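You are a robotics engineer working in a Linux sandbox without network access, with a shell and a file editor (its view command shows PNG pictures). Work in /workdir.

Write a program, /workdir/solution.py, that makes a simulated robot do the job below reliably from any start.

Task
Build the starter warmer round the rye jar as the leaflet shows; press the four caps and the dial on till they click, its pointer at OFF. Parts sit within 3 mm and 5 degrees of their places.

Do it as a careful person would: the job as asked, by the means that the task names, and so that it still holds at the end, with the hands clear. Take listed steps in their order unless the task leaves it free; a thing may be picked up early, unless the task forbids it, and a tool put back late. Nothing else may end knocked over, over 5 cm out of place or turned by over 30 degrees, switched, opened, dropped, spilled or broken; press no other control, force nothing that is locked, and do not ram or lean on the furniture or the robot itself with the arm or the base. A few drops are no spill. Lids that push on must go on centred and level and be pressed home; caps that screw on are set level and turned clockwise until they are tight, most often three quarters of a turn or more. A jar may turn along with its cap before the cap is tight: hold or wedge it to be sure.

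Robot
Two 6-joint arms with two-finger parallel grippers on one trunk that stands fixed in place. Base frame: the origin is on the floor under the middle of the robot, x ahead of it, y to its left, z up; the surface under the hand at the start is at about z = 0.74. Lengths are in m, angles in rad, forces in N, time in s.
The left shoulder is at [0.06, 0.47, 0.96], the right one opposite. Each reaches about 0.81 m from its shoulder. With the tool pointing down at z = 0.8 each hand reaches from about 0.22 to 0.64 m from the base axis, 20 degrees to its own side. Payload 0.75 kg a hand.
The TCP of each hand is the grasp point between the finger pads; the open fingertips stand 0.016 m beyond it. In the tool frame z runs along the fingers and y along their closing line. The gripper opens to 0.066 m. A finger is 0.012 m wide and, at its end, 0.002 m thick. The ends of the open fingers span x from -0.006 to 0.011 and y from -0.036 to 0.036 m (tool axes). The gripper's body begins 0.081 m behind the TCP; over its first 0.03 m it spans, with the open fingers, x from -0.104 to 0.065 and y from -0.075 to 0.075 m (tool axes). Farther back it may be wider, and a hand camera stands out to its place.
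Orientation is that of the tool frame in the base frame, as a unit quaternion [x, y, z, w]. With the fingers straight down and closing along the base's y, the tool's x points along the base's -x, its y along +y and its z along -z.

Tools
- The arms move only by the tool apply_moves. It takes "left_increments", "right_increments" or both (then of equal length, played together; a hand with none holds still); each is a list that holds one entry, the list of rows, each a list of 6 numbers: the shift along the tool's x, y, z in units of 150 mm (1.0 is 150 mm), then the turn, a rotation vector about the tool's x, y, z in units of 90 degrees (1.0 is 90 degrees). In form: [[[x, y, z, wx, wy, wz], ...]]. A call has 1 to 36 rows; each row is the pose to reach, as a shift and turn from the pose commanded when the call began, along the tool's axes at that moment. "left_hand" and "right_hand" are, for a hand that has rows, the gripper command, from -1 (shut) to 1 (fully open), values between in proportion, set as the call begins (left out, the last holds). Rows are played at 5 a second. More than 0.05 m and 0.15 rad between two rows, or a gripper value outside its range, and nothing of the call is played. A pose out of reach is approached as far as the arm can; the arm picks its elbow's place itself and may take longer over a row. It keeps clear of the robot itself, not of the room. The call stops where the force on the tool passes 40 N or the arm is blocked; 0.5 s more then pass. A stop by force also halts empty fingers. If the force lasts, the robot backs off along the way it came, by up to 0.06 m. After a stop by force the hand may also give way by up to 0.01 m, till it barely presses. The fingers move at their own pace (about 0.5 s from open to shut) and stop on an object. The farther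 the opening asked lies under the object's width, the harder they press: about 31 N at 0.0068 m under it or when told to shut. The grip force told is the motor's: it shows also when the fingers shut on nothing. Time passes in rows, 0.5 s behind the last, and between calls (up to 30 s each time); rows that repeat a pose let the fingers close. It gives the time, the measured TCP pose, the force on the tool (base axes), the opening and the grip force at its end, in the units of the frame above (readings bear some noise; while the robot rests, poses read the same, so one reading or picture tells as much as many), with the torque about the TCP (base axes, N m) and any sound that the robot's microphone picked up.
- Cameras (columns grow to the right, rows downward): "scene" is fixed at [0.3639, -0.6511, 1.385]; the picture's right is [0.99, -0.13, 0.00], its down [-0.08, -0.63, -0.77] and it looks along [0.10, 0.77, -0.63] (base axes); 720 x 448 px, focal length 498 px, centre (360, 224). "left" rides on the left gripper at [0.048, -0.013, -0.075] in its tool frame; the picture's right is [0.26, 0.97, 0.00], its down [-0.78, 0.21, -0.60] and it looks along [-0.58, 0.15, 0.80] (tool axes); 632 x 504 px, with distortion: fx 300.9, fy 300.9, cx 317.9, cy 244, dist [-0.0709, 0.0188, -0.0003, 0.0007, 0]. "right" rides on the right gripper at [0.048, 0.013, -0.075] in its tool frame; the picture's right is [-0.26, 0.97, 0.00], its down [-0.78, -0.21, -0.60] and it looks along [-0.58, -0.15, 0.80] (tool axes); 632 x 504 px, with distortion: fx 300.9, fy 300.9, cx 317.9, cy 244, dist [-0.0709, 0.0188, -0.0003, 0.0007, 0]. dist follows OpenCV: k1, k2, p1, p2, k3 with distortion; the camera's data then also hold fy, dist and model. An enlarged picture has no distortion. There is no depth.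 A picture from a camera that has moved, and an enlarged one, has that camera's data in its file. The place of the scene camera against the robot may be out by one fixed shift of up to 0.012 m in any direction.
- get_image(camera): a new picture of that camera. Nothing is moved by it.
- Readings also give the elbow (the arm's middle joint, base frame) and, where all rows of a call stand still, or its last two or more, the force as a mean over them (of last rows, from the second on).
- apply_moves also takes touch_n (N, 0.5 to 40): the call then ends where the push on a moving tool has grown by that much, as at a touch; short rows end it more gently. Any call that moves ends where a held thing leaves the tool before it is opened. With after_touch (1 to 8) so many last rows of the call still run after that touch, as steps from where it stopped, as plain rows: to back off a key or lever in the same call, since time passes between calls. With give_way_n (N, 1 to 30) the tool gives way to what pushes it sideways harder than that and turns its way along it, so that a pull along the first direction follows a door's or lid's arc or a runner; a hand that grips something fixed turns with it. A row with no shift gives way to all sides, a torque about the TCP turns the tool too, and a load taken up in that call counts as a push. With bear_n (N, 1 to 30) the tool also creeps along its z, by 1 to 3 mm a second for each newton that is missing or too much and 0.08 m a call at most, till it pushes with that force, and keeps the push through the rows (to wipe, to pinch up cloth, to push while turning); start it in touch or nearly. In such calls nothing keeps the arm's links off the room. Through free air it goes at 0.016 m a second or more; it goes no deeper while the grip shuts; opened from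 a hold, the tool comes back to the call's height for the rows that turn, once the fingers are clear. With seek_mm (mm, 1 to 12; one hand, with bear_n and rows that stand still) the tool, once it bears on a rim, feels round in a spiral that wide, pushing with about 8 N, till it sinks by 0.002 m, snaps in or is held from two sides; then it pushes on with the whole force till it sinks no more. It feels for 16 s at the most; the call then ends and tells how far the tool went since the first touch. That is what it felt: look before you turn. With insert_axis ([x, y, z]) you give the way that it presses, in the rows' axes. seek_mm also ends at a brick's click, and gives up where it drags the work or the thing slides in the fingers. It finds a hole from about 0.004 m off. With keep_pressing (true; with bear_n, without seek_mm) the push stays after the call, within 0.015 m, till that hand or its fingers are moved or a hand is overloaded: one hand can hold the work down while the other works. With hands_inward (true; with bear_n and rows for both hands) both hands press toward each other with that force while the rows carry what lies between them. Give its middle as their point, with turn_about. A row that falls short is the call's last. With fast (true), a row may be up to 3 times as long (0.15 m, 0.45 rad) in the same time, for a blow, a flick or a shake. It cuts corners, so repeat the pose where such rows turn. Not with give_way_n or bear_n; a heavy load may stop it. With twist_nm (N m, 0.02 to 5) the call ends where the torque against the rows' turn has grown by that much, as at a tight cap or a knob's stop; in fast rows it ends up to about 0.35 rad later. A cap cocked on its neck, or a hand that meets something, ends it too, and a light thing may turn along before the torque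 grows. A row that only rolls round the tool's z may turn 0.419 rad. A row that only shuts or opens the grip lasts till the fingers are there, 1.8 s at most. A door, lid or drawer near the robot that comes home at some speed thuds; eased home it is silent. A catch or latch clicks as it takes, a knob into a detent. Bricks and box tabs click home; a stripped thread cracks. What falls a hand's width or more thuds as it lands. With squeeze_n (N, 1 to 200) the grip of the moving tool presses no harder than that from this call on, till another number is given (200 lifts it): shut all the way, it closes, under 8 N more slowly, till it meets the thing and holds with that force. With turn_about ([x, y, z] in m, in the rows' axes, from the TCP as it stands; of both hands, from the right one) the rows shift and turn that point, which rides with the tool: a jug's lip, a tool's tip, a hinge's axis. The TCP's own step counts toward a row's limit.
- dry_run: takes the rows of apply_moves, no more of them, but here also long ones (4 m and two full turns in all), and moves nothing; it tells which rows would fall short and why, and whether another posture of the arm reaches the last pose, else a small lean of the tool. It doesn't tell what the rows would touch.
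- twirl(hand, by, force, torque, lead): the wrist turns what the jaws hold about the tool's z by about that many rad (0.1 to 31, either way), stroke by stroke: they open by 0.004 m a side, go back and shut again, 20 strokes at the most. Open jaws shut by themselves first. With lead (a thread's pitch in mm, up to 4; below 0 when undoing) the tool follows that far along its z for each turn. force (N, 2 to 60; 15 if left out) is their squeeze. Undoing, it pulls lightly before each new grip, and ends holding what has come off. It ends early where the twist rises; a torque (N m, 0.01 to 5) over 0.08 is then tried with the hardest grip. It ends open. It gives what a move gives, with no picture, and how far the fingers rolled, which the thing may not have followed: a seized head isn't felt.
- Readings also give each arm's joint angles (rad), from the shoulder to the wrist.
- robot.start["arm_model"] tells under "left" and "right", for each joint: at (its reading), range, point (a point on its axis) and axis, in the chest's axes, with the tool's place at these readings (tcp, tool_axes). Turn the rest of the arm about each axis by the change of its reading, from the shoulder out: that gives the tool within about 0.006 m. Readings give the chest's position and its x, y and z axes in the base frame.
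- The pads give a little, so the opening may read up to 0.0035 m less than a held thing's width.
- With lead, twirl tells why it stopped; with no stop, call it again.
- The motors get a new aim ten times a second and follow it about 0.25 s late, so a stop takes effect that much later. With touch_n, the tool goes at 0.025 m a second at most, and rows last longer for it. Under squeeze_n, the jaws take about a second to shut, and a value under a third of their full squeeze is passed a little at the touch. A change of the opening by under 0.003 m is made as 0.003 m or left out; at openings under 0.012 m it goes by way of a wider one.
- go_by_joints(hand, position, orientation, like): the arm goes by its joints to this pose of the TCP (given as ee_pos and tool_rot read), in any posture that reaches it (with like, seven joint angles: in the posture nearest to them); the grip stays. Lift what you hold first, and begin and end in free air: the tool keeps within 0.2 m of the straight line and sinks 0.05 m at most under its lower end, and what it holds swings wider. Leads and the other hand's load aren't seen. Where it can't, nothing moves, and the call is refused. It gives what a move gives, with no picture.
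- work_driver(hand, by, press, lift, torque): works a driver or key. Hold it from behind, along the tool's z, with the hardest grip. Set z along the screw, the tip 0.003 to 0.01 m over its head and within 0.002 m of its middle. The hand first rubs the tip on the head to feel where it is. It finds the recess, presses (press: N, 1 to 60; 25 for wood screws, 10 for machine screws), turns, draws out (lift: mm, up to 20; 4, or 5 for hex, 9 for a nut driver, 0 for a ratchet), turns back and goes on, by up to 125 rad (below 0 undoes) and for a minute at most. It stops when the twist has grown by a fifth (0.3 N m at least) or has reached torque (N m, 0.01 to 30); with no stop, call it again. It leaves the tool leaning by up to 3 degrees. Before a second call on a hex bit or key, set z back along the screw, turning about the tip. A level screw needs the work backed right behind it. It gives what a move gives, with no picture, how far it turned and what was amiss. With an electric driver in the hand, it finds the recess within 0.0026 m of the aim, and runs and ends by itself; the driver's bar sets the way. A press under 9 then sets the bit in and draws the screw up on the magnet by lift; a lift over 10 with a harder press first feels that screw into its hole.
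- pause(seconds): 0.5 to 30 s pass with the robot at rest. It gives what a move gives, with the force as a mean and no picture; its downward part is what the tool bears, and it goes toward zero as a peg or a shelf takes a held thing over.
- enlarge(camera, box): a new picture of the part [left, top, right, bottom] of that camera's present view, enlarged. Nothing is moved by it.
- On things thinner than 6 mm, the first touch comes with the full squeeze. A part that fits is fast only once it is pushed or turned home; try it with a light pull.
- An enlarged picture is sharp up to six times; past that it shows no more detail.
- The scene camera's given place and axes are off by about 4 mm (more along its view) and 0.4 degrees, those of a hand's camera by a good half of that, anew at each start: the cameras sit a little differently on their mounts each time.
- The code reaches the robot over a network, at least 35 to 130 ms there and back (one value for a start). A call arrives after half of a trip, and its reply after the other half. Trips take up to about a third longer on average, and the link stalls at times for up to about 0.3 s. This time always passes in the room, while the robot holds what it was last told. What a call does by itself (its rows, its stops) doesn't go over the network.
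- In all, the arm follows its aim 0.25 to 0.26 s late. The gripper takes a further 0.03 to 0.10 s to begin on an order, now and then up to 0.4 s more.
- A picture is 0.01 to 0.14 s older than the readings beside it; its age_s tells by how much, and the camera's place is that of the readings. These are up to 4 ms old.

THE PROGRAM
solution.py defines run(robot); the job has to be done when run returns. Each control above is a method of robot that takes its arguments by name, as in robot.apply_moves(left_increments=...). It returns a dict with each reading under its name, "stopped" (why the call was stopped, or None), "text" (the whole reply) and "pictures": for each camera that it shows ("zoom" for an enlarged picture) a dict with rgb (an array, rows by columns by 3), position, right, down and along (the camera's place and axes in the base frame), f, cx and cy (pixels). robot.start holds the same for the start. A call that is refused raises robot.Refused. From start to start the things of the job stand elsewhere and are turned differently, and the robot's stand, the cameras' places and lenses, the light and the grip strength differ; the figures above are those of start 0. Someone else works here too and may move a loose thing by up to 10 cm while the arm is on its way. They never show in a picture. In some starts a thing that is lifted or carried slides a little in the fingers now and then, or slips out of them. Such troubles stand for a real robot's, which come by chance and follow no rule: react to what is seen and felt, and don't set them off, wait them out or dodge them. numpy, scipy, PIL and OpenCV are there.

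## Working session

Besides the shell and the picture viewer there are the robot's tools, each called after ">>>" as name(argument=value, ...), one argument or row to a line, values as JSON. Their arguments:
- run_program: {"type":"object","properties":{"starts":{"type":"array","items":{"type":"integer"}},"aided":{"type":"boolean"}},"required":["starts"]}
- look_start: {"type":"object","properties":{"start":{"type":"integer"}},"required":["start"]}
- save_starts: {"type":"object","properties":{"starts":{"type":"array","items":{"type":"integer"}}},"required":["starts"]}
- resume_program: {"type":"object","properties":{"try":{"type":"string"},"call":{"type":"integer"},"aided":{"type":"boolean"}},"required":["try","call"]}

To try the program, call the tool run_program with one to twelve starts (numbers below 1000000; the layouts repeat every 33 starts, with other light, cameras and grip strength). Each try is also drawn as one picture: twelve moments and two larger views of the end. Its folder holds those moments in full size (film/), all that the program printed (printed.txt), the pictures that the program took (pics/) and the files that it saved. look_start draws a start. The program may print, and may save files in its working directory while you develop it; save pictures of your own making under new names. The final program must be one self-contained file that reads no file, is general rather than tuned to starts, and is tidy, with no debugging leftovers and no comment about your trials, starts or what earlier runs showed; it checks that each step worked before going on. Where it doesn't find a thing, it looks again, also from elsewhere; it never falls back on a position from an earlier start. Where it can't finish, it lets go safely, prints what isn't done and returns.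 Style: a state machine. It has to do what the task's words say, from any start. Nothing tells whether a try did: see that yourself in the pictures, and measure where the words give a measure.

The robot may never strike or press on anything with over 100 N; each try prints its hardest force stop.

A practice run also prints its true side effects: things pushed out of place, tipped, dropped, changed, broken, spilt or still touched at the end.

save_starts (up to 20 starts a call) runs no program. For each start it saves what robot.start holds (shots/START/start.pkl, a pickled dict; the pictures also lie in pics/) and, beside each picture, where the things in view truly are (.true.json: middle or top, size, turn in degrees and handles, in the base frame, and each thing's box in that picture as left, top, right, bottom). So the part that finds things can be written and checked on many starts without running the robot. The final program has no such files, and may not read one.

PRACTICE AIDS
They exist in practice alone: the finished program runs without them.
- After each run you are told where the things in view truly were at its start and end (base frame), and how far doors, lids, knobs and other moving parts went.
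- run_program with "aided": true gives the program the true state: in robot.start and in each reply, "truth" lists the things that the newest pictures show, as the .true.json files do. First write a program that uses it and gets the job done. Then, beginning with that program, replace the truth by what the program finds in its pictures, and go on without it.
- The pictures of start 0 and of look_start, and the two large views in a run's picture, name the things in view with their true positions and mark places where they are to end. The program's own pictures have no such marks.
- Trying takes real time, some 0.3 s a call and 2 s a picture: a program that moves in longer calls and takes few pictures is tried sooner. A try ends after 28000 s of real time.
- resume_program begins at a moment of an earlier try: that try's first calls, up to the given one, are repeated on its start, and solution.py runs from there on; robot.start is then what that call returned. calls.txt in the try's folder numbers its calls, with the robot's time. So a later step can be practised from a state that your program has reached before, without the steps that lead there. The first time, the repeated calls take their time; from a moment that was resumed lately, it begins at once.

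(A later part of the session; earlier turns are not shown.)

```bash
cd /workdir; cat src/d_parts.py
```

```text
# ---------------------------------------------------------------- the things on the table

BASE_TOP = 0.772
RACK_TOP = 0.766
RACK_FLOOR = 0.746
CORNERS = 0.05 * np.array([(1, 1), (-1, 1), (-1, -1), (1, -1)])
QUARTER = np.pi / 2


class Thing:
    """Something on the table. Its frame lies in the middle of its foot, unless its kind says otherwise."""
    period = 0.0  # the turn after which it looks the same; 0 for a round thing
    floor = TABLE  # the height of its frame where it waits
    levels = (0.0,)  # the heights in its frame at which its pattern is seen
    least = 0.75  # the likeness to its pattern that a find must have
    hint, sure = 0.22, 0.55  # the share of its outline that has to be found from afar, and from close by
    grips = ((0.0, 0.0, np.arange(0, 360, 15) * DEG),)  # where it may be held, and which ways the hand may face
    lowest = 0.0025  # how far down the fingertips go on it
    spare = 0.016  # how much wider than its width the fingers open
    tilts = (-40, 45)  # how far, in degrees, the hand that holds it may tilt
    lift = 0.012  # how far it goes straight up from where it waits
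    stray = (0.004, 0.004, 0.003, 0.004, 0.004, 0.2)  # how far it may shift and turn from its seat, in its own axes
    leeway = 0.0035  # how far from there it may show and yet count as in its seat
    sturdy = True  # whether it stays put in the fingers while it is felt into its seat
    clicks = False  # whether it has to be pressed on till it clicks
    racked = False  # whether it waits upright in a rack
    crown, stance = -1.0, None  # the height above which it shows well among others, and how far it may lean in its rack
    flush = False  # whether its edges lie flush with the fingers that hold it
    play = (0.003, 0.0015, 0.003, 0.015, 0.03, 0.03)  # how far it may shift and turn between the fingers, in the tool's axes

    def __init__(self, frame):
        self.frame = self.home = frame
        self.riders = []  # the things that stand in it or on it

    def move(self, frame):
        """Notes a new pose, for its riders too."""
        for rider in self.riders:
            rider.frame = frame @ inverse(self.frame) @ rider.frame
        self.frame = frame

    def bodies(self):
        return [solid.at(self.frame) for solid in self.solids]

    @classmethod
    def gripped(cls, frame):
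        """Its pose once the fingers have shut on it: they straighten what leans in a slot."""
        return level(frame) if cls.racked else frame

    @classmethod
    def opening(cls):
        return min(cls.width + cls.spare, WIDEST)

    @classmethod
    @lru_cache(maxsize=None)
    def skin(cls):
        return np.vstack([solid.skin() for solid in cls.solids])

    @classmethod
    def pinch(cls, hold):
        """The middle of where the finger pads meet it, in the tool frame."""
        return PAD[carry(hold, PAD)[:, 2] < cls.height].mean(0)

    @classmethod
    @lru_cache(maxsize=None)
    def holds(cls, degrees):
        """The poses, in its own frame, at which a hand with this tilt can hold it with the gripper's body clear."""
        tilt, body, holds = degrees * DEG, hand_balls(WIDEST)[hand_balls(WIDEST)[:, 3] > 0], []
        for x, y, facings in cls.grips:
            for facing in facings:
                hold = pointing_down((0, 0, 0), facing, tilt)
                hold[2, 3] = cls.lowest - carry(hold, PAD)[:, 2].min()
                hold[:2, 3] = (x, y) - carry(hold, cls.pinch(hold))[:2]
                if all((solid.gap(carry(hold, body[:, :3])) > body[:, 3]).all() for solid in cls.solids):
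                    holds.append(hold)
        return holds

    @classmethod
    def yaws(cls):
        return np.arange(0, cls.period, 5 * DEG) if cls.period else np.zeros(1)

    @classmethod
    def mosaic(cls, views, grid):
        """How much of the thing's colour the views show at each cell, and which cells they show."""
        total, count = 0, 0
        for view in views:
            mask = view.mask(cls.colour)
            images, shown = zip(*[grid.seen(view, mask, cls.floor + level) for level in cls.levels])
            total, count = total + np.min(images, 0) * np.all(shown, 0), count + np.all(shown, 0)
        return total / np.maximum(count, 1), count > 0

    @classmethod
    def pattern(cls, x, y):
        """How it looks from above, and the area that this pattern covers."""
        return 1.0 * (np.hypot(x, y) < cls.radius), 1.0 * (np.hypot(x, y) < cls.radius + 0.01)

    @classmethod
    def turned(cls, frame, views):
        """Settles the turn of a find whose pattern does not tell it."""
        return frame


class Leaflet(Thing):
    """Its frame lies in the middle of its front edge."""
    name, colour, radius, period = "leaflet", "wood", 0.21, 2 * np.pi
    least = 0.5
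    solids = [Solid([(x, y, z) for x, z in ((0, 0), (0.15, 0.28), (0.3, 0)) for y in (-0.215, 0.215)])]

    @classmethod
    def yaws(cls):
        return np.arange(-30, 31, 2) * DEG

    @classmethod
    def pattern(cls, x, y):
        return 1.0 - (x > 0) * (abs(y) < 0.203), 1.0 * (abs(x - 0.01) < 0.03) * (abs(y) < 0.23)

    @staticmethod
    def outline(eye):
        return [("blue", 1, segment((0, 0.19, 0), (0, -0.19, 0), 60))]


class Base(Thing):
    """Its frame lies in the middle of the ring, on the top face, with the dial's panel toward -y."""
    name, radius, period, floor = "base", 0.145, 2 * np.pi, BASE_TOP
    solids = [block(-0.068, 0.068, -0.125, 0.068, TABLE - BASE_TOP, 0)]
    least, sure = 0.4, 0.7
    # It is held by the outer wall of a socket.
    grips = ([(0.063 * np.sign(x), y, (QUARTER, -QUARTER)) for x, y in CORNERS]
             + [(x, 0.063, (0, np.pi)) for x in (-0.05, 0.05)])
    width, spare, lowest, height, tilts = 0.01, 0.011, -0.006, 0.0, (-20, 35)

    @classmethod
    def mosaic(cls, views, grid):
        return brightest(views, grid, "blue", cls.floor)

    @classmethod
    def pattern(cls, x, y):
        socket = (abs(abs(x) - 0.05) < 0.0095) & (abs(abs(y) - 0.05) < 0.0095)
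        panel = (abs(x) < 0.062) & (abs(y + 0.093) < 0.027)
        beyond = np.maximum(abs(x) - 0.068, abs(y + 0.0285) - 0.0965)
        return (beyond < 0) * (1 - 0.9 * socket - 0.25 * panel), 1.0 * (beyond < 0.015)

    @staticmethod
    def outline(eye):
        return [("blue", 1, rectangle(-0.068, 0.068, -0.125, 0.068, 0, 0.01, 0.005)),
                ("blue", -1, rectangle(-0.0618, 0.0618, -0.12, -0.0663, 0, 0.003, 0.006)),
                ("blue", -1, np.vstack([square(0.0095, 0, 0.002, 0.004, x, y) for x, y in CORNERS]))]


class Rack(Thing):
    """A wooden block with a row of slots along its y."""
    period, least, sure = np.pi, 0.35, 0.4

    @classmethod
    def mosaic(cls, views, grid):
        return brightest(views, grid, "red", RACK_TOP, most=1.35 * WOOD[0])

    @classmethod
    def pattern(cls, x, y):
        slot = (abs(x) < cls.slot[0]) & (abs(y[..., None] - cls.slots).min(-1) < cls.slot[1] + 0.001)
        beyond = np.maximum(abs(x) - cls.half[0], abs(y) - cls.half[1])
        return (beyond < 0) * (1 - 1.2 * slot), 1.0 * (beyond < 0.008)

    @classmethod
    def outline(cls, eye):
        (x, y), (wide, long), z = cls.half, cls.slot, RACK_TOP - TABLE
        return [("red", 1, rectangle(-x, x, -y, y, z, 0.004, 0.005)),
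                ("red", -1, np.vstack([rectangle(-wide, wide, at - long, at + long, z, 0.001, wide / 6) for at in cls.slots]))]


class PaneRack(Rack):
    name, radius, easy_reach = "pane rack", 0.106, 0.578
    half, slot, slots = (0.0545, 0.0895), (0.047, 0.003), 0.045 * (np.arange(4) - 1.5)
    solids = [slab(0.055, 0.09, 0, RACK_TOP - TABLE)]


class PostRack(Rack):
    name, radius, easy_reach = "post rack", 0.103, 0.6
    half, slot, slots = (0.0247, 0.0997), (0.0101, 0.0101), 0.05 * (np.arange(4) - 1.5)
    solids = [slab(0.025, 0.1, 0, RACK_TOP - TABLE)]


class Dial(Thing):
    """Its pointer lies along x."""
    name, colour, radius, height = "dial", "orange", 0.013, 0.017
    levels = (0.004, 0.016)
    least, hint, width, lowest, clicks = 0.6, 0.1, 0.026, 0.004, True
    solids = [drum(radius, 0, height)]
    shape = Shape(lathe((radius, 0), (radius, 0.0152), (radius - MM, 0.0162)))
    pointer = Shape(block(0.002, 0.0125, -0.00095, 0.00095, 0.0162, height).corners)

    @classmethod
    def rim(cls, eye):
        return [("teal", -1, cls.shape.silhouette(eye))]

    @classmethod
    def outline(cls, eye):
        pointer = cls.pointer.silhouette(eye, 0.0007)
        return cls.rim(eye) + [("red", -1, pointer[abs(pointer[:, 3]) > 0.5])]

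    @classmethod
    def turned(cls, frame, views):
        rings = carry(frame, [arc(radius, cls.height, 90)[:, :3] for radius in (0.005, 0.007, 0.009, 0.0105)])
        light = sum(np.where(view.shows(rings), sample(view.feature("red"), view.pixels(rings)), 255) for view in views)
        return frame @ flat(yaw=(light.sum(0).argmin() + 0.5) * 4 * DEG)


class Plate(Thing):
    name, colour, radius, height = "heat plate", "steel", 0.029, 0.012
    levels = (height,)
    least, width, lowest, leeway = 0.8, 0.058, 0.004, 0.0022
    solids = [drum(radius, 0, height)]

    @classmethod
    def outline(cls, eye):
        return [("blue", 1, arc(0.02755, cls.height, 72))]


class Jar(Thing):
    name, colour, radius, height = "jar", "gold", 0.027, 0.076
    levels = (0.065, 0.074)
    least, width, lowest, tilts, leeway = 0.6, 0.054, 0.054, (-20, 60), 0.0018
    solids = [drum(radius, 0, height)]
    shape = Shape(lathe((0.0265, 0.063), (0.0265, 0.074), (0.0255, 0.075)))

    @classmethod
    def outline(cls, eye):
        return [("gold", 1, cls.shape.silhouette(eye, 0.004))]


class Post(Thing):
    name, colour, radius, period, floor = "post", "teal", 0.009, QUARTER, RACK_FLOOR
    shoulder, height, racked = 0.118, 0.134, True
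    levels = (0.03, 0.05, 0.07, 0.09, 0.11)
    solids = [slab(0.008, 0.008, 0, shoulder), drum(0.003, shoulder, height)]
    grips = ((0.0, 0.0, np.arange(4) * QUARTER),)
    least, width, spare, lowest, tilts, lift = 0.4, 0.016, 0.012, 0.075, (-25, 10), 0.028
    sure, flush, leeway = 0.45, True, 0.0045
    crown, stance = 0.117, (0.0003, 0.0003, 0.001, 0.03, 0.03, 0.03)
    shape = Shape(solids[0].corners)

    @classmethod
    def yaws(cls):
        return np.zeros(1)

    @classmethod
    def outline(cls, eye):
        """The outer edges of the prongs' tops, and the rim of those faces that show their colour."""
        sides, tops = cls.shape.silhouette(eye, 0.003, graze=0.02), square(0.0079, cls.shoulder, 0.0007, 0.0007)
        tops = tops[(abs(tops[:, :2]).min(1) > 0.0044) & ~cls.solids[1].hides(eye, tops[:, :3], 0.0005)]
        return [("teal", 1, np.vstack([tops, sides[sides[:, 2] < cls.shoulder - MM]]))]


class Pane(Thing):
    """Its face lies along x and z."""
    name, radius, period, floor, height, racked = "pane", 0.0455, np.pi, RACK_FLOOR, 0.096, True
    solids = [slab(0.0455, 0.0015, 0, height)]
    grips = ((0.0, 0.0, (0, np.pi)),)
    width, spare, lowest, tilts, lift = 0.003, 0.011, 0.062, (-25, 15), 0.028
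    crown, stance = 0.085, (0.001, 0.0005, 0.001, 0.05, 0.004, 0.02)
    play, stray = (0.0015, 0.0005, 0.004, 0.01, 0.01, 0.01), (0.001, 0.004, 0.003, 0.004, 0.004, 0.05)
    sure, leeway, sturdy = 0.45, 0.0045, False

    @classmethod
    def outline(cls, eye):
        """The strip of its top edge with the nearer bevel, and the faint rim of its face."""
        end, top, face, bevel = cls.radius, cls.height, 0.0015, 0.0023
        bend = end - bevel
        lines = [((x, -face, z), (x, face, z), 5) for x, z in ((-bend, top), (bend, top), (end, top - bevel))]
        for y in (-face, face):
            lines += [((-bend, y, top), (0.015, y, top), 12), ((0.015, y, top), (bend, y, top), 12),
                      ((bend, y, top), (end, y, top - bevel), 3)]
        y = face if abs(eye[0]) < end else -face
        lines += [((end, y, top - 0.005), (end, y, 0.06), 14), ((end, y, 0.06), (end, y, 0.003), 12),
                  ((bend, face, 0), (-bend, face, 0), 14)]
        mirror = np.r_[np.copysign(1, eye[:2]), 1]
        return [("glass", 0, np.vstack([segment(a * mirror, b * mirror, count) for a, b, count in lines]))]


class Frame(Thing):
    name, colour, radius, height, period = "top frame", "white", 0.087, 0.008, QUARTER
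    levels = (height,)
    solids = [block(0.038, 0.061, -0.061, 0.061, 0, 0.008).at(flat(yaw=k * QUARTER)) for k in range(4)]
    grips = [(0.0495 * np.cos(a), 0.0495 * np.sin(a), (a + QUARTER, a - QUARTER)) for a in np.arange(4) * QUARTER]
    width, lowest, tilts = 0.023, 0.0015, (-20, 35)
    sure, sturdy, stray = 0.5, False, (0.004, 0.004, 0.003, 0.03, 0.03, 0.2)

    @classmethod
    def pattern(cls, x, y):
        out = np.maximum(abs(x), abs(y))
        return 1.0 * (out > 0.038) * (out < 0.061), 1.0 * (out < 0.07)

    @classmethod
    def outline(cls, eye):
        return [("blue", 1, square(0.0606, cls.height, 0.008, 0.004)),
                ("blue", -1, np.vstack([square(0.0384, cls.height, 0.003, 0.004)]
                                       + [arc(0.0038, cls.height, 10, x, y) for x, y in CORNERS]))]


class Cap(Thing):
    name, colour, radius, height = "cap", "black", 0.009, 0.013
    levels = (0.002, 0.011)
    width, lowest, sturdy, clicks = 0.018, 0.0035, False, True
    solids = [drum(radius, 0, height)]
    shape = Shape(lathe((radius, 0), (radius, height - 1.2 * MM), (radius - 1.2 * MM, height)))

    @classmethod
    def rim(cls, eye):
        return [("red", -1, cls.shape.silhouette(eye))]

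    outline = rim


class Lid(Thing):
    name, colour, radius, height, period = "lid", "teal", 0.057, 0.03, QUARTER
    levels = (0.009,)
    width, lowest, stray = 0.02, 0.014, Frame.stray
    solids = [slab(0.043, 0.043, 0, 0.01), drum(0.01, 0.01, height)]
    shape = Shape(np.vstack([lathe((0.0118, 0.0058), (0.0118, 0.008), (0.011, 0.009), facets=32) + (x, y, 0)
                             for x, y in 0.62 * CORNERS]))

    @classmethod
    def pattern(cls, x, y):
        beyond = np.hypot(np.maximum(abs(x) - 0.031, 0), np.maximum(abs(y) - 0.031, 0)) - 0.012
        return 1.0 * (beyond < 0), 1.0 * (beyond < 0.012)

    @classmethod
    def outline(cls, eye):
        return [("teal", 1, cls.shape.silhouette(eye, 0.003))]


class Toppled(Thing):
    """The dial or a cap that lies on its side, with its top toward x, or stands on its head."""
    grips, tilts = ((0.0, 0.0, (0, np.pi)),), (-45, 50)


def resting(kind, tip):
    """The pose of a round part that is tipped about y and touches the table, its middle over the origin."""
    height = kind.radius * abs(np.sin(tip)) + kind.height / 2 * abs(np.cos(tip))
    return pose(rot([0, tip, 0]), height * UP) @ flat(z=-kind.height / 2)


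@lru_cache(maxsize=None)
def toppled(kind, angle):
    """The kind of thing that a round part is once it has tipped over by a quarter or half a turn."""
    class Tipped(Toppled):
        name, upright, tip, attitude, width = "toppled " + kind.name, kind, angle, resting(kind, angle), kind.width
        solids = [kind.solids[0].at(attitude)]
        height = solids[0].corners[:, 2].max()
        lowest = max(height / 2 - 0.005, kind.lowest)
        outline = staticmethod(joined((kind.rim, attitude, ())))

    return Tipped


def end_over_end(kind, frame, view):
    """Above 0 if a view shows the hole in a part's top, or none in its foot; below 0 if it shows the opposite."""
    toward = unit(view.eye - carry(frame, kind.height / 2 * UP)) @ frame[:3, 2]
    rings = carry(frame, [arc(radius, kind.height * (toward > 0))[:, :3] for radius in (0.002, 0.0063)])
    middle, rest = np.median(sample(view.feature("red"), view.pixels(rings)), 1)
    return (0.8 - middle / (rest + 1)) * toward * (abs(toward) > 0.2)


def brightest(views, grid, feature, z, most=np.inf):
    """The brightest that any of the views shows at each cell, and which cells they show."""
    images, shown = zip(*[grid.seen(view, cv2.GaussianBlur(view.feature(feature), (0, 0), view.focal / 400), z)
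                          for view in views])
    return np.minimum(np.max(np.multiply(images, shown), 0), most), np.any(shown, 0)


def candidates(kind, views, area, count, others=()):
    """The places in an area (x from, to, y from, to) that look most like a kind of thing, off the other solids."""
    grid = Grid(*area, np.clip(kind.radius / 40, 0.0015, 0.004))
    image, shown = kind.mosaic(views, grid)
    yaws = kind.yaws()
    scores = np.array([likeness(image, shown, *kind.pattern(*grid.stencil(kind.radius + 0.025, yaw))) for yaw in yaws])
    best = scores.max(0)
    for solid in others:
        best[grid.covered(solid)] = 0
    return [(score, flat(grid.xs[column], grid.ys[row], kind.floor, yaws[scores[:, row, column].argmax()]))
            for score, row, column in grid.peaks(best, count, kind.radius * 1.5) if score > kind.least]
```

```bash
cd /workdir; cat src/e_bench.py
```

```text
# ---------------------------------------------------------------- the bench

WORKSPACE = (0.2, 0.84, -0.54, 0.56)
TABLE_TOP = block(0, 1.2, -1, 1, 0.6, TABLE)
TRUNK = block(-0.3, 0.186, -0.4, 0.4, 0.6, 0.95)
NEIGHBOURS = [block(0.2, 1, 0.54, 1, TABLE, 0.86), block(0.7, 1, -1, -0.36, TABLE, 1.0)]
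UNSURVEYED = [block(0.2, 0.75, -0.6, 0.6, TABLE, 0.885),
              Solid([(x, y, z) for x, z in ((0.62, TABLE), (0.78, 1.04), (1.0, TABLE)) for y in (-1, 1)])]
SURVEY_SPOTS = {"left": ((0.33, 0.05), (0.55, 0.05), (0.66, 0.15), (0.6, 0.33), (0.35, 0.33)),
                "right": ((0.33, -0.02), (0.55, -0.02), (0.62, -0.25), (0.38, -0.25))}
# Height, distance toward the shoulder, and in degrees how far round the base and how far turned the camera is.
BASE_POSTURES = ((0.32, 0.1, 0, 0), (0.25, 0.14, 70, -50), (0.25, 0.05, 0, -115), (0.24, 0.24, 0, -20),
                 (0.3, 0.18, -60, -30), (0.25, 0.14, -70, 60), (0.25, 0.05, 0, 115), (0.3, 0.18, 60, 40))


def clearance(bulk, solids, enough=0.03):
    """The least room between some balls and some solids, told up to what is enough."""
    least, lows, highs = enough, bulk[:, :3] - bulk[:, 3:] - enough, bulk[:, :3] + bulk[:, 3:] + enough
    lowest, highest = lows.min(0), highs.max(0)
    for solid in solids:
        low, high = solid.corners.min(0), solid.corners.max(0)
        if (highest > low).all() and (lowest < high).all():
            near = bulk[((highs > low) & (lows < high)).all(1)]
            least = (solid.gap(near[:, :3]) - near[:, 3]).min(initial=least)
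    return least


class Clutter:
    """All that is neither bare table nor a known thing, taken to stand some centimetres high."""
    top = TABLE + 0.05

    def __init__(self, views, solids):
        self.grid = grid = Grid(*WORKSPACE, 0.004)
        bare, steepest = np.zeros((2, len(grid.ys), len(grid.xs)))
        for view in views:
            wood, shown = grid.seen(view, view.mask("wood"), TABLE)
            hidden = grid.seen(view, view.shade(solids, 6), TABLE)[0] > 0
            steep = shown * np.where(hidden, 0.01, unit(view.eye - grid.points(TABLE))[..., 2])
            bare, steepest = np.where(steep > steepest, np.maximum(wood, hidden), bare), np.maximum(steep, steepest)
        patches = cv2.connectedComponents(cv2.morphologyEx((bare > 0.5).astype("u1"), cv2.MORPH_OPEN, np.ones((3, 3), "u1")))[1]
        taken = (patches != np.bincount(patches[patches > 0]).argmax()).astype("u1")
        taken = cv2.morphologyEx(taken, cv2.MORPH_OPEN, np.ones((4, 4), "u1"))
        taken[[0, -1]] = taken[:, [0, -1]] = 1
        self.distance = (cv2.distanceTransform(1 - taken, cv2.DIST_L2, 5) - cv2.distanceTransform(taken, cv2.DIST_L2, 5)) * grid.cell
        self.corners = np.array([(WORKSPACE[0], WORKSPACE[2], TABLE), (WORKSPACE[1], WORKSPACE[3], self.top)])

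    def gap(self, points):
        column, row = np.clip(self.grid.cells(points), 0, np.array(self.distance.shape[::-1]) - 1).T
        return np.maximum(self.distance[row, column], points[:, 2] - self.top)


class Bench:
    """What is known of the things on the table, and the means to look at them and to move among them."""

    def __init__(self, robot):
        self.robot = robot
        self.left, self.right = self.arms = Arm(robot, "left"), Arm(robot, "right")
        self.lenses = {arm: robot.start["pictures"][arm.name] for arm in self.arms}
        self.base, self.clutter = Base(flat(z=BASE_TOP)), None
        self.things, self.parked = [], set()
        self.stands, self.sightings = [], []  # the poses that the base has had, and how the hands saw it there

    def all(self, kind):
        return [thing for thing in self.things if isinstance(thing, kind)]

    def carrier(self, thing):
        """What a thing stands in or on, or None where that is the table."""
        return next((other for other in self.things if thing in other.riders), None)

    def loose(self):
        """The parts that stand on the table."""
        return [part for part in self.all((Dial, Plate, Jar, Frame, Cap, Lid, Toppled)) if not self.carrier(part)]

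    def nearer(self, frame):
        return min(self.arms, key=lambda arm: np.linalg.norm(arm.shoulder[:2] - frame[:2, 3]))

    def lifted(self, thing):
        if self.carrier(thing):
            self.carrier(thing).riders.remove(thing)

    def bodies(self, *without):
        return [solid for thing in self.things if thing not in without for solid in thing.bodies()]

    def obstacles(self, *without):
        return [TABLE_TOP, TRUNK] + NEIGHBOURS + ([self.clutter] if self.clutter else UNSURVEYED) + self.bodies(*without)

    # ---- moving

    def route(self, arm, goal, hand, solids):
        """The lowest way up, across and down to a set of joint readings that keeps clear, or None."""
        def room(path):
            return clearance(np.vstack([arm.bulk(joints, hand) for joints in path]), solids)

        def rise(joints, height):
            tool = arm.tool_at(joints)
            count = int(np.ceil(max(height - tool[2, 3], 0) / 0.03))
            return [joints] + [arm.drawn_in(raised(tool, (height - tool[2, 3]) * (k + 1) / count)) for k in range(count)]

        ends = min(room([arm.joints]), room([goal]))
        best = None
        for height in np.arange(min(arm.tool[2, 3], arm.tool_at(goal)[2, 3]), 1.14, 0.025):
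            up, down = rise(arm.joints, height), rise(goal, height)[::-1]
            if any(joints is None for joints in up + down):
                break
            across = list(np.linspace(up[-1], down[0], int(abs(down[0] - up[-1]).max() / 0.04) + 2))
            free = min(room(across) - 0.01, room(up + down))
            if best is None or free > best[0] + 0.001:
                best = free, up[1:] + up[-1:] * (len(up) > 1) + across[-1:] * (1 + (len(down) > 1)) + down[1:]
            if free > min(0.015, ends - 0.001) and room(across) > 0.02:
                break
        return best[1] if best and best[0] > min(0, ends - 0.011) else None

    def travel(self, arm, goal, opening=None):
        """Takes an arm, with what it holds, to a set of joint readings; the other arm gets out of the way first."""
        other = self.left if arm is self.right else self.right
        if other not in self.parked:
            self.park(other)
        self.go(arm, goal, opening)

    def go(self, arm, goal, opening=None):
        hand = hand_balls(round(max(arm.opening, opening or 0), 3))
        if arm.load:
            hand = np.vstack([hand, balls(carry(inverse(arm.hold), arm.load.skin()), 0)])
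        path = None if goal is None else self.route(arm, goal, hand, self.obstacles(arm.load))
        if path is None:
            raise Setback(f"there is no clear way for the {arm.name} arm")
        self.parked.discard(arm)
        arm.pursue(path, rest=2, opening=opening)

    def park(self, arm):
        self.go(arm, arm.solve(pointing_down((0.33, 0.45 * arm.side, 1.06), 0)))
        self.parked.add(arm)

    # ---- looking

    def picture(self, arm, around=None, margin=0.02):
        """A new picture from a hand at rest; enlarged, where points are given, to what lies round them."""
        if around is None:
            return View(self.robot.get_image(camera=arm.name)["pictures"][arm.name], arm)
        whole = View(self.lenses[arm], arm)
        pixels = whole.pixels(around)
        pad = margin * whole.focal / np.linalg.norm(around.mean(0) - whole.eye)
        low, high = np.clip(pixels.min(0) - pad, 0, whole.size), np.clip(pixels.max(0) + pad, 0, whole.size)
        size = whole.size * np.clip(((high - low) / whole.size).max(), 1 / 5, 1)
        corner = np.clip((low + high - size) / 2, 0, whole.size - size)
        box = [int(round(value)) for value in (*corner, *corner + size)]
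        return View(self.robot.enlarge(camera=arm.name, box=box)["pictures"]["zoom"], arm)

    def face(self, arm, target, height, away=0.0, round_by=0.0, turn=0.0, opening=WIDEST):
        """Shows a point to a hand's camera, from a height over it and some way toward the shoulder."""
        bearing = arm.bearing(target)
        for extra in np.arange(0, 0.3, 0.02):
            eye = target + height * UP - rot([0, 0, bearing + round_by]) @ [away, 0, 0] - rot([0, 0, bearing]) @ [extra, 0, 0]
            joints = arm.solve(arm.looking(eye, target, bearing + turn))
            if joints is not None and clearance(arm.bulk(joints, hand_balls(WIDEST)), self.obstacles()) > 0.015:
                self.travel(arm, joints, opening)
                return True
        return False

    def screens(self, thing, *without):
        """The solids that can hide a part of a thing."""
        return [solid for solid in self.bodies(thing, *without, *self.all(Pane))
                if solid.corners[:, 2].max() > thing.frame[2, 3] + 0.005]

    def marks(self, kinds, without=None):
        """The outline, in the base's frame, of what it has of some kinds of things."""
        inward = inverse(self.base.frame)
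        return joined(*[(mark.outline, inward @ mark.frame, [solid.at(inward) for solid in self.screens(mark)])
                        for mark in [self.base] + self.base.riders if isinstance(mark, kinds) and mark is not without])

    # ---- calibration

    def glimpse_base(self, view, middle, half):
        """The base as one picture shows it, allowing for a camera whose pose is known only roughly."""
        grid = Grid(middle[0] - half, middle[0] + half, middle[1] - half, middle[1] + half, 0.004)
        image, shown = Base.mosaic([view], grid)
        yaws = Base.yaws()
        scores = np.array([likeness(image, shown, *Base.pattern(*grid.stencil(0.165, yaw))) for yaw in yaws])
        guesses = [self.base.frame]
        for sector in np.split(np.arange(len(yaws)), 6):
            for score, row, column in grid.peaks(scores[sector].max(0), 2, 0.05):
                if score > 0.6 * scores.max():
                    guesses.append(flat(grid.xs[column], grid.ys[row], BASE_TOP, yaws[sector[scores[sector, row, column].argmax()]]))
        outline, reaches = self.marks((Base, Frame)), np.array([10, 7, 4, 2.5, 1.5, 1]) * MM
        fits = [fit([view], outline, guess, [0.03] * 3 + [0.1] * 3, reaches) for guess in guesses]
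        best = max(fits, key=lambda found: found.count * found.support)
        return best if best.support > 0.65 and best.count > 90 else None

    def search_base(self):
        for arm, x, y in ((self.left, 0.46, 0.08), (self.left, 0.56, 0.1), (self.left, 0.38, 0.02),
                          (self.right, 0.5, -0.1), (self.left, 0.48, 0.25), (self.right, 0.4, -0.2)):
            if self.face(arm, np.array([x, y, BASE_TOP]), 0.36, 0.1, opening=0):
                found = self.glimpse_base(self.picture(arm), (x, y), 0.3)
                if found:
                    return self.base.move(level(found.frame, BASE_TOP))
        raise Setback("the base is not in sight")

    def sight_base(self, arm, count):
        """Measures the base from so many postures of an arm, and corrects the arm's errors by them."""
        middle, seen = carry(self.base.frame, [0, -0.0285, 0]), 0
        for height, away, round_by, turn in BASE_POSTURES:
            if seen == count or not self.face(arm, middle, height, away, round_by * DEG, turn * DEG, opening=0):
                continue
            view = self.picture(arm, self.base.bodies()[0].corners, 0.015 if seen > 2 else 0.04)
            found = self.glimpse_base(view, middle, 0.2)
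            if found:
                seen += 1
                spread = np.linalg.inv(found.information) + np.diag([0.2 * MM] * 3 + [0.0007] * 3) ** 2
                self.sightings.append((arm, view.joints, inverse(view.frame) @ found.frame, len(self.stands) - 1,
                                       np.linalg.cholesky(np.linalg.inv(spread)).T))
                self.adjust()
        if seen < count * 0.6:
            raise Lost(self.base, f"is not seen well enough by the {arm.name} camera")

    def calibrate(self, count):
        """Measures the base where it now stands with both hands."""
        self.stands.append(self.base.frame)
        for arm in self.arms:
            self.sight_base(arm, count)

    def adjust(self):
        """Finds the encoder offsets, camera mounts and base poses that explain all sightings of the base."""
        stands, split = self.stands, 2 * len(ERRORS)
        spreads = np.r_[ERRORS, ERRORS, np.ones(3 * len(stands))]

        def misses(values):
            for arm, errors in zip(self.arms, (values * spreads)[:split].reshape(2, -1)):
                arm.correct(errors)
            self.stands = [stand @ flat(x, y, 0, yaw) for stand, (x, y, yaw) in zip(stands, values[split:].reshape(-1, 3))]
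            return np.concatenate([values] + [weight @ untwist(inverse(arm.tool_at(joints) @ arm.mount @ seen) @ self.stands[k])
                                              for arm, joints, seen, k, weight in self.sightings])

        values = np.r_[self.left.errors, self.right.errors, np.zeros(3 * len(stands))] / spreads
        misses(least_squares(misses, values, x_scale="jac", loss="soft_l1", f_scale=2, max_nfev=12).x)
        self.base.move(self.stands[-1])

    # ---- finding things

    def overview(self, arm, spots):
        """Pictures from high above some places on the table."""
        return [self.picture(arm) for x, y in spots
                if self.face(arm, np.array([x, y, TABLE]), 0.38, 0.08, 0, -arm.bearing((x, y)))]

    def learn_wood(self, arm, views):
        """Notes the table's colour in a hand's camera; all other colours are judged against it."""
        grid = Grid(0.3, 0.64, -0.3, 0.33, 0.005)
        seen = [grid.seen(view, view.rgb.astype("f4"), TABLE) for view in views]
        if seen:
            arm.wood = np.median(np.vstack([image[shown] for image, shown in seen]), 0)

    def find(self, kind, views, count, *without):
        """Up to so many things of a kind, off the known ones but some; both their pattern and their outline have to fit."""
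        finds = []
        for score, frame in candidates(kind, views, WORKSPACE, count + 2, self.bodies(*without)):
            frame = kind.turned(frame, views)
            found = fit(views, kind.outline, frame, [0.004, 0.004, 1e-5, 1e-5, 1e-5, 0.05], COARSE[1:4],
                        self.screens(kind(frame), *without))
            if found.support > kind.hint:
                finds.append((score + found.support, kind(found.frame)))
        return [thing for _, thing in sorted(finds, key=lambda find: -find[0])[:count]]

    def take_stock(self, views):
        """Finds all things in the pictures; returns the names of those that are missing."""
        self.things, missing = [self.base], []
        for view in views:
            view.place()
        for kind, count in ((Leaflet, 1), (Lid, 1), (Frame, 1), (Jar, 1), (PaneRack, 1), (PostRack, 1), (Plate, 1),
                            (Dial, 1), (Cap, 4)):
            found = self.find(kind, views, count)
            self.things += found
            missing += [kind.name] * (count - len(found))
        for rack_kind, kind in ((PostRack, Post), (PaneRack, Pane)):
            for rack in self.all(rack_kind):
                rack.riders = [kind(rack.frame @ flat(0, y, RACK_FLOOR - TABLE)) for y in rack.slots]
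                self.things += rack.riders
        if not missing:
            self.clutter = Clutter(views, self.bodies())
        return missing

    def relocate(self, thing):
        """Looks for a thing from above: round its last place, and then all over the table."""
        if isinstance(thing, Base):
            return self.search_base()
        if isinstance(thing, (Post, Pane)):
            raise Lost(thing, "has fallen")
        kind, (x, y) = thing.upright if isinstance(thing, Toppled) else type(thing), thing.frame[:2, 3]
        rounds = ((self.nearer(thing.frame), ((x, y), (x - 0.08, y + 0.06), (x + 0.05, y - 0.06))),
                  *((arm, SURVEY_SPOTS[arm.name]) for arm in self.arms))
        views = []
        for arm, spots in rounds:
            views += self.overview(arm, spots)
            found = views and self.find(kind, views, 1, thing, *thing.riders)
            if found:
                turn = wrap(yaw_of(found[0].frame) - yaw_of(thing.frame), thing.period or 2 * np.pi)
                thing.move(flat(*found[0].frame[:3, 3], yaw_of(thing.frame) + turn))
                if kind.clicks:
                    self.things[self.things.index(thing)] = self.inspect(thing, kind)
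                return
        raise Lost(thing, "is nowhere to be seen")

    def inspect(self, part, kind):
        """Looks from close by at whether the dial or a cap stands, lies or is upside down; returns it as what it is."""
        arm, lying = self.nearer(part.frame), toppled(kind, QUARTER)
        views = [self.picture(arm, part.bodies()[0].corners, 0.025) for side in np.array([0, 70, -70]) * DEG
                 if self.face(arm, part.frame[:3, 3], 0.17, 0.1, side, side)]
        spread, screens = [0.006, 0.006, 0.002, 0.001, 0.001, 0.2], self.screens(part)
        guesses = [(toppled(kind, 0.0), 0.0)] + [(lying, yaw) for yaw in np.arange(0, np.pi, 20 * DEG)]
        found, shape = max(((fit(views, shape.outline, part.frame @ flat(yaw=yaw), spread, COARSE, screens), shape)
                            for shape, yaw in guesses), key=lambda pair: pair[0].support)
        if found.support < 0.35:
            raise Lost(part, "does not show from close by")
        votes = [end_over_end(kind, fit([view], shape.outline, found.frame, spread, FINE).frame @ shape.attitude, view) for view in views]
        frame = level(found.frame, TABLE)
        self.robot.note("inspect", kind.name, round(found.support, 2), found.count, shape is lying, np.array(votes) * 100, frame[:2, 3] * 1e3, yaw_of(frame) / DEG)
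        if shape is lying:
            return lying(frame @ flat(yaw=np.pi * (sum(votes) > 0)))
        return toppled(kind, np.pi)(frame) if sum(votes) > 0 else kind(kind.turned(frame, views))
```

```bash
cd /workdir; cat src/f_plan.py
```

```text
# ---------------------------------------------------------------- planning

SOCKET_DEPTH = 0.0205
SHOULDERS = Post.shoulder - SOCKET_DEPTH  # how high the frame lies over the base
TOWER = slab(0.061, 0.061, 0, SHOULDERS + 0.02)
HOVER = 0.018  # how high over its way in a part is first held
DRAG_STEP = 0.01
RUBBING = 0.08  # how far from its middle, on the whole, the base rubs on the table
WORTH_A_DRAG = 2.5  # the least gain in cost for which a thing is dragged
LEAST_BEND = 0.56  # the elbow's reading at the longest reach that leaves room to correct


@dataclass(eq=False)
class Seat:
    """A part's place on the base."""
    kind: type
    place: np.ndarray
    rise: float  # how far the part goes in
    period: float  # the turn after which the part fits again; 0 if it fits at any turn
    part: Thing = None  # what has been put there
    clicked: bool = False
    done: bool = False  # whether that sits as it should

    @property
    def slack(self):
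        """How high a part may stand and yet count as in, or as ready to be pressed."""
        return self.rise - 0.004 if self.kind.clicks else 0.003

    def targets(self, base):
        turns = np.arange(0, 2 * np.pi - 1e-6, self.period or 15 * DEG)
        return [(0.0, base @ self.place @ flat(yaw=yaw)) for yaw in turns]


def leaflet_steps():
    """The seats of the leaflet's steps 2 to 9. Within a step the order is free."""
    return [[Seat(Dial, flat(0.035, -0.093, 0.001, QUARTER), 0.011, 2 * np.pi)],
            [Seat(Plate, flat(z=MM), 0.003, 0)],
            [Seat(Jar, flat(z=MM + Plate.height), 0.0, 0)],
            [Seat(Post, flat(x, y, -SOCKET_DEPTH), SOCKET_DEPTH, QUARTER) for x, y in CORNERS],
            [Seat(Pane, flat(yaw=k * QUARTER) @ flat(0, 0.05, MM), SHOULDERS - MM, np.pi) for k in range(4)],
            [Seat(Frame, flat(z=SHOULDERS), Post.height - Post.shoulder, QUARTER)],
            [Seat(Cap, flat(x, y, SHOULDERS + Frame.height), 0.008, 0) for x, y in CORNERS],
            [Seat(Lid, flat(z=SHOULDERS + Frame.height - 0.0058), 0.006, QUARTER)]]


@dataclass
class Plan:
    """One arm's way to take a part and put it somewhere."""
    cost: float
    arm: Arm
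    part: Thing
    hold: np.ndarray  # the tool's pose in the part's frame
    target: np.ndarray  # the part's pose at the end


@dataclass
class Drag:
    """One arm's way to slide the base, or a rack, over the table by a handle."""
    arm: Arm
    thing: Thing
    handle: Thing
    hold: np.ndarray  # the tool's pose in the handle's frame
    path: list  # the thing's poses on the way
    in_the_way: list  # the parts that have to be put aside first


def standing_off(kind, hold):
    """The hold drawn back along the fingers till their tips are well over the part."""
    return hold @ flat(z=(kind.height - kind.lowest + 0.016) / hold[2, 2])


def strain(arm, tools, opening, solids):
    """How awkward some tool poses are for an arm; endless where it cannot take them or would touch something."""
    postures = []
    for tool in tools:
        postures.append(arm.solve(tool))
        if postures[-1] is None or postures[-1][2] < LEAST_BEND or abs(postures[-1] - postures[-2:][0]).max() > 1:
            return np.inf
    postures = np.array(postures)
    bulk = np.vstack([arm.bulk(joints, hand_balls(opening)) for joints in postures])
    if clearance(bulk, solids) < 0.0005:
        return np.inf
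    tight = max(0.0, 1 - clearance(bulk + [0, 0, 0.007, 0], solids) / 0.008)
    stretched, straight = max(0.0, 1.0 - postures[:, 2].min()), max(0.0, 0.7 - postures[:, 4].min())
    near_end = max(0.0, abs(postures[:, 5]).max() - 2.6)
    mishaps = sum(apart(tools[0], tool) < 0.025 and np.linalg.norm(untwist(inverse(tool) @ tools[0])[3:]) < 0.22 for tool in arm.mishaps)
    return (4 * tight + 12 * stretched ** 2 + 20 * (straight ** 2 + near_end) + 0.05 * (postures[0, [3, 5]] ** 2).sum()
            + 1.5 * mishaps)


def ways_to_take(bench, parts, care=1.0, further=(), without=()):
    """Yields the cost, part, arm and hold of each way to take one of some parts, after the cost of its tilt alone."""
    kind, obstacles = type(parts[0]), [bench.obstacles(part, *without) + list(further) for part in parts]
    tilts = range(kind.tilts[0], kind.tilts[1] + 1, 5)
    for tilting, degrees in sorted((care * (degrees / 15) ** 2 + excess(-degrees, 20, 8), degrees) for degrees in tilts):
        for (part, solids), arm, hold in itertools.product(zip(parts, obstacles), bench.arms, kind.holds(degrees)):
            tools = part.frame @ hold, raised(part.frame @ hold, part.lift), part.frame @ standing_off(kind, hold)
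            yield tilting, tilting + strain(arm, tools, kind.opening(), solids), part, arm, hold


def cost_to_take(bench, part, further=(), without=()):
    """The least cost of taking a part, with some further solids in the way or without some things."""
    least = np.inf
    for tilting, taking, *_ in ways_to_take(bench, [part], 1.0, further, without):
        if tilting >= least:
            break
        least = min(least, taking)
    return least


def hindered(bench, part, by, further=(), without=()):
    """Whether a part costs more by so much to take with some further solids about than without some things."""
    return cost_to_take(bench, part, further) > cost_to_take(bench, part, without=without) + by


def best_plan(bench, parts, targets, seat=None, limit=np.inf):
    """The easiest way for either arm to put one of some parts at one of some poses, or None.

    The targets are pairs of a cost and a pose, the cheapest first; they lie on the table unless a seat is given.
    """
    best, known, rise = None, {}, seat.rise if seat else 0.0
    solids = bench.obstacles(*parts[:1] * (len(parts) == 1))
    for tilting, taking, part, arm, hold in ways_to_take(bench, parts, 1.0 if seat else 0.4):
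        if tilting + targets[0][0] >= limit:
            break
        for cost, target in targets:
            if taking + cost >= limit:
                break
            end = target @ hold
            key = arm.name, (end.round(4) + 0.0).tobytes()
            if key not in known:
                known[key] = strain(arm, [raised(end, up) for up in (rise + HOVER, rise / 2, 0)], part.opening(), solids)
            if taking + cost + known[key] < limit:
                limit = taking + cost + known[key]
                best = Plan(limit, arm, part, hold, target)
    return best


class Floor:
    """How far each spot of the table lies from the clutter, and from each of some groups of solids."""

    def __init__(self, bench, groups):
        self.grid = grid = bench.clutter.grid
        free = [~np.any([grid.covered(solid) for solid in group], 0) for group in groups]
        self.maps = np.array([bench.clutter.distance + 0.005] + [
            (cv2.distanceTransform(cells.astype("u1"), cv2.DIST_L2, 5) - 0.5) * grid.cell for cells in free])

    def room(self, points):
        """The least distance of each set of points from the clutter and from each group."""
        column, row = np.moveaxis(np.clip(self.grid.cells(points), 0, np.array(self.maps.shape[:0:-1]) - 1), -1, 0)
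        return self.maps[:, row, column].min(-1)


def reaches(bench, places):
    """How far some places lie from the left and from the right shoulder."""
    return [np.linalg.norm(places[..., :2] - arm.shoulder[:2], axis=-1) for arm in bench.arms]


def excess(length, easy, unit_of_cost):
    return (np.maximum(length - easy, 0) / unit_of_cost) ** 2


def placed(poses, points):
    """Points of a thing, seen from above, at each of some rows of x, y and yaw."""
    spots = (poses[..., :1] + 1j * poses[..., 1:2]) + np.exp(1j * poses[..., 2:]) * (points[:, 0] + 1j * points[:, 1])
    return np.stack([spots.real, spots.imag], -1)


def awkwardness(bench, thing, poses, shielded, slack=1.0):
    """What it would cost to work with the base, or a rack, at some rows of x, y and yaw.

    The left hand has to reach over the base's far wall, and to fit between the near wall and the trunk. A rack has to end near where it stood, but may
    stray for a while from parts that it shields from the hands.
    """
    if isinstance(thing, Base):
        left, right = reaches(bench, poses)
        far_wall = np.sort(reaches(bench, placed(poses, CORNERS))[0])[..., 2]
        return (excess(left, 0.49, 0.018) + excess(far_wall, 0.535, 0.005) + excess(-poses[..., 0], -0.34, 0.007)
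                + 8 * np.log1p(excess(right, 0.57, 0.022) / 8))
    slots = placed(poses, carry(inverse(thing.frame), [rider.frame[:3, 3] for rider in thing.riders]))
    cost = excess(reaches(bench, slots)[0].max(-1), thing.easy_reach, 0.012)
    for part in shielded:
        wanted = max(0.19, min(apart(part.frame, rider.frame) for rider in thing.riders) + 0.02)
        cost = cost + 20 * (np.linalg.norm(slots - part.frame[:2, 3], axis=-1).min(-1) < wanted)
    off = np.maximum(np.linalg.norm(poses[..., :2] - thing.home[:2, 3], axis=-1) / 0.04,
                     abs(wrap(poses[..., 2] - yaw_of(thing.home))) / (17 * DEG))
    return cost + (3 if shielded else 1000) * (off > slack)


def trails(thing, grip):
    """The rows of x, y and yaw that a thing goes through, step by step, when a point of it is led along various curves.

    The base is too heavy to be turned by the fingers, so it trails; a rack turns with the hand.
    """
    heading, bend = np.array(list(itertools.product(np.arange(0, 360, 10) * DEG, (-12, -6, 0, 6, 12)))).T
    lever = grip - complex(*thing.solids[0].corners.mean(0)[:2])
    yaw, rows = yaw_of(thing.frame) + 0 * bend, []
    point = complex(*thing.frame[:2, 3]) + grip * np.exp(1j * yaw)
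    for step in range(28):
        way = DRAG_STEP * np.exp(1j * (heading + bend * DRAG_STEP * step))
        trailing = (way * np.conj(lever * np.exp(1j * yaw))).imag / (RUBBING ** 2 + abs(lever) ** 2)
        point, yaw = point + way, yaw + (trailing if isinstance(thing, Base) else bend * DRAG_STEP / 2)
        middle = point - grip * np.exp(1j * yaw)
        rows.append(np.c_[middle.real, middle.imag, yaw])
    return np.stack(rows, 1)


def plan_drag(bench, thing, stuck=()):
    """A drag that brings the base, or a rack, within easier reach, or None. What is stuck cannot be put aside."""
    now = np.array([*thing.frame[:2, 3], yaw_of(thing.frame)])
    near = [part for part in bench.loose() if apart(part.frame, thing.frame) < 0.3 and part not in stuck]
    shielded = [part for part in near if thing is not bench.base and isinstance(part, (Dial, Plate, Jar))
                and hindered(bench, part, 9, without=[thing] + thing.riders)]
    best, limit = None, awkwardness(bench, thing, now, shielded, 1.1) - WORTH_A_DRAG
    if limit < 0:
        return None
    others = [other for other in bench.things if other is not thing and not bench.carrier(other)]
    floor, solids = Floor(bench, [other.bodies() for other in others]), bench.obstacles(thing, *thing.riders)
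    tolls = np.array([np.inf] + [1.0 if other in bench.loose() and other not in stuck else np.inf for other in others])
    low, high = thing.solids[0].corners.min(0), thing.solids[0].corners.max(0)
    rim = rectangle(low[0], high[0], low[1], high[1], 0, -0.004, 0.012)
    margins = np.minimum(0.012, floor.room(placed(now, rim)) - 0.003)[:, None, None]

    @lru_cache(maxsize=None)
    def pulls(x, y):
        paths = trails(thing, complex(x, y))
        blocked = np.logical_or.accumulate(floor.room(placed(paths, rim)) < margins, -1)
        costs = awkwardness(bench, thing, paths, shielded) + np.where(blocked, tolls[:, None, None], 0).sum(0)
        return paths, blocked, costs + 6 * DRAG_STEP * np.arange(paths.shape[1])

    for tilting, taking, handle, arm, hold in ways_to_take(bench, [thing] if thing is bench.base else thing.riders, 0.2):
        if taking >= limit:
            continue
        inward = inverse(thing.frame) @ handle.frame @ hold
        paths, blocked, costs = pulls(*carry(inward, handle.pinch(hold))[:2].round(2))
        for curve in np.argsort(costs.min(1))[:12]:
            steps = costs[curve].argmin()
            if taking + costs[curve, steps] >= limit:
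                break
            path = [flat(x, y, thing.floor, yaw) for x, y, yaw in paths[curve, steps::-2][::-1]]
            cost = taking + costs[curve, steps] + strain(arm, [step @ inward for step in [thing.frame] + path], handle.opening(), solids)
            if cost < limit:
                limit, best = cost, Drag(arm, thing, handle, hold, path, list(itertools.compress(others, blocked[1:, curve, steps])))
    if best:
        moved = [solid.at(best.path[-1] @ inverse(thing.frame)) for each in [thing] + thing.riders for solid in each.bodies()]
        best.in_the_way += [part for part in near if part not in best.in_the_way and apart(part.frame, best.path[-1]) < 0.25
                            and hindered(bench, part, 7, moved)]
    return best


def free_spots(bench, part, cost_at, count, keep_off=()):
    """Some good places on the table for a part, well apart; each is a list of pairs of cost and pose, variously turned."""
    floor = Floor(bench, [bench.bodies(part) + list(keep_off)])
    room = floor.maps.min(0) - part.skin()[:, 0].max()
    costs = cost_at(floor.grid.points(TABLE)) + excess(-room, -0.045, 0.02) + 1000 * (room < 0.012)
    spots = []
    for score, row, column in floor.grid.peaks(-costs, count, 0.03):
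        turns = np.array([0, 1, -1, 2, -2, 3, -3, 4, -4, 5, -5, 6, -6, 8, -8, 10, -10, 12]) * 15 * DEG
        poses = [flat(floor.grid.xs[column], floor.grid.ys[row], TABLE, yaw_of(part.frame) + turn) for turn in turns]
        spots.append([(-score, spot) for spot in poses if score > -1000 and floor.room(carry(spot, part.skin())).min() > 0.008])
    return [spot for spot in spots if spot]


def spots_for(bench, arm, part, count, keep_off=()):
    """Free places near a part that lie within an arm's easy reach."""
    def cost_at(places):
        reach = reaches(bench, places)[bench.arms.index(arm)]
        return excess(reach, 0.53, 0.04) + excess(-reach, -0.33, 0.02) + 4 * np.linalg.norm(places - part.frame[:3, 3], axis=-1)

    return free_spots(bench, part, cost_at, count, keep_off)


def cheapest_first(targets):
    return sorted(targets, key=lambda target: target[0])


def plan_aside(bench, part, keep_off, base):
    """A way to put a part off some solids and, if there is room, well away from where the base is to stand; or None."""
    for reach in (0.15, 0.12, 0.07):
        solids = keep_off + [drum(reach, 0, MM).at(base)]
        targets = [target for arm in bench.arms for spot in spots_for(bench, arm, part, 8, solids) for target in spot]
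        plan = targets and best_plan(bench, [part], cheapest_first(targets))
        if plan:
            return plan


def plan_access(bench, parts):
    """A way to put aside a loose part that keeps the hands from one of some parts, or None."""
    for part, other in itertools.product(parts, bench.loose()):
        if other is not part and apart(part.frame, other.frame) < 0.2 and cost_to_take(bench, part, without=[other]) < np.inf:
            plan = plan_aside(bench, other, [drum(0.15, 0, MM).at(part.frame)], bench.base.frame)
            if plan and cost_to_take(bench, part) == np.inf:
                return plan


def plan_relay(bench, parts, seat, limit):
    """A way to stand a part on the table where it is easier to take to its seat, with either arm; or None."""
    part, best = min(parts, key=lambda part: abs(part.frame[1, 3])), None
    start, nearer = part.frame, bench.nearer(part.frame)
    shared = free_spots(bench, part, lambda places: excess(np.maximum(*reaches(bench, places)), 0.55, 0.03), 7)
    for spot in shared + spots_for(bench, nearer, part, 4):
        first = best_plan(bench, [part], [(0.0, target) for _, target in spot], limit=limit)
        if first:
            part.frame = first.target
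            second = best_plan(bench, [part], seat.targets(bench.base.frame), seat, limit - first.cost)
            part.frame = start
            if second:
                best, limit = first, first.cost + second.cost - 0.5
    return best


def plan_righting(bench, part):
    """A way to tip a toppled part a quarter turn toward upright or else to lay it where that can be done; or None."""
    def tipped(spots):
        return cheapest_first((cost + toll, spot @ resting(part.upright, part.tip - QUARTER + lean * DEG) @ inverse(part.attitude))
                              for cost, spot in spots for lean, toll in ((10, 0), (20, 1), (30, 6)))

    spots = cheapest_first((cost, spot @ flat(yaw=yaw)) for arm in bench.arms for (cost, spot), *_ in spots_for(bench, arm, part, 12)
                           for yaw in np.arange(8) * 45 * DEG)
    if part.tip > QUARTER:
        part.frame = min((part.frame @ flat(yaw=yaw) for yaw in np.arange(6) * 30 * DEG),
                         key=lambda frame: cost_to_take(bench, type(part)(frame), without=[part]))
    if cost_to_take(bench, part) == np.inf:
        return plan_access(bench, [part])
    start, plan = part.frame, spots and best_plan(bench, [part], tipped(spots))
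    for cost, spot in spots:
        if not plan:
            part.frame = spot
            onward = best_plan(bench, [part], tipped([(cost, spot)]))
            part.frame = start
            plan = onward and best_plan(bench, [part], [(cost, spot)])
    return plan
```

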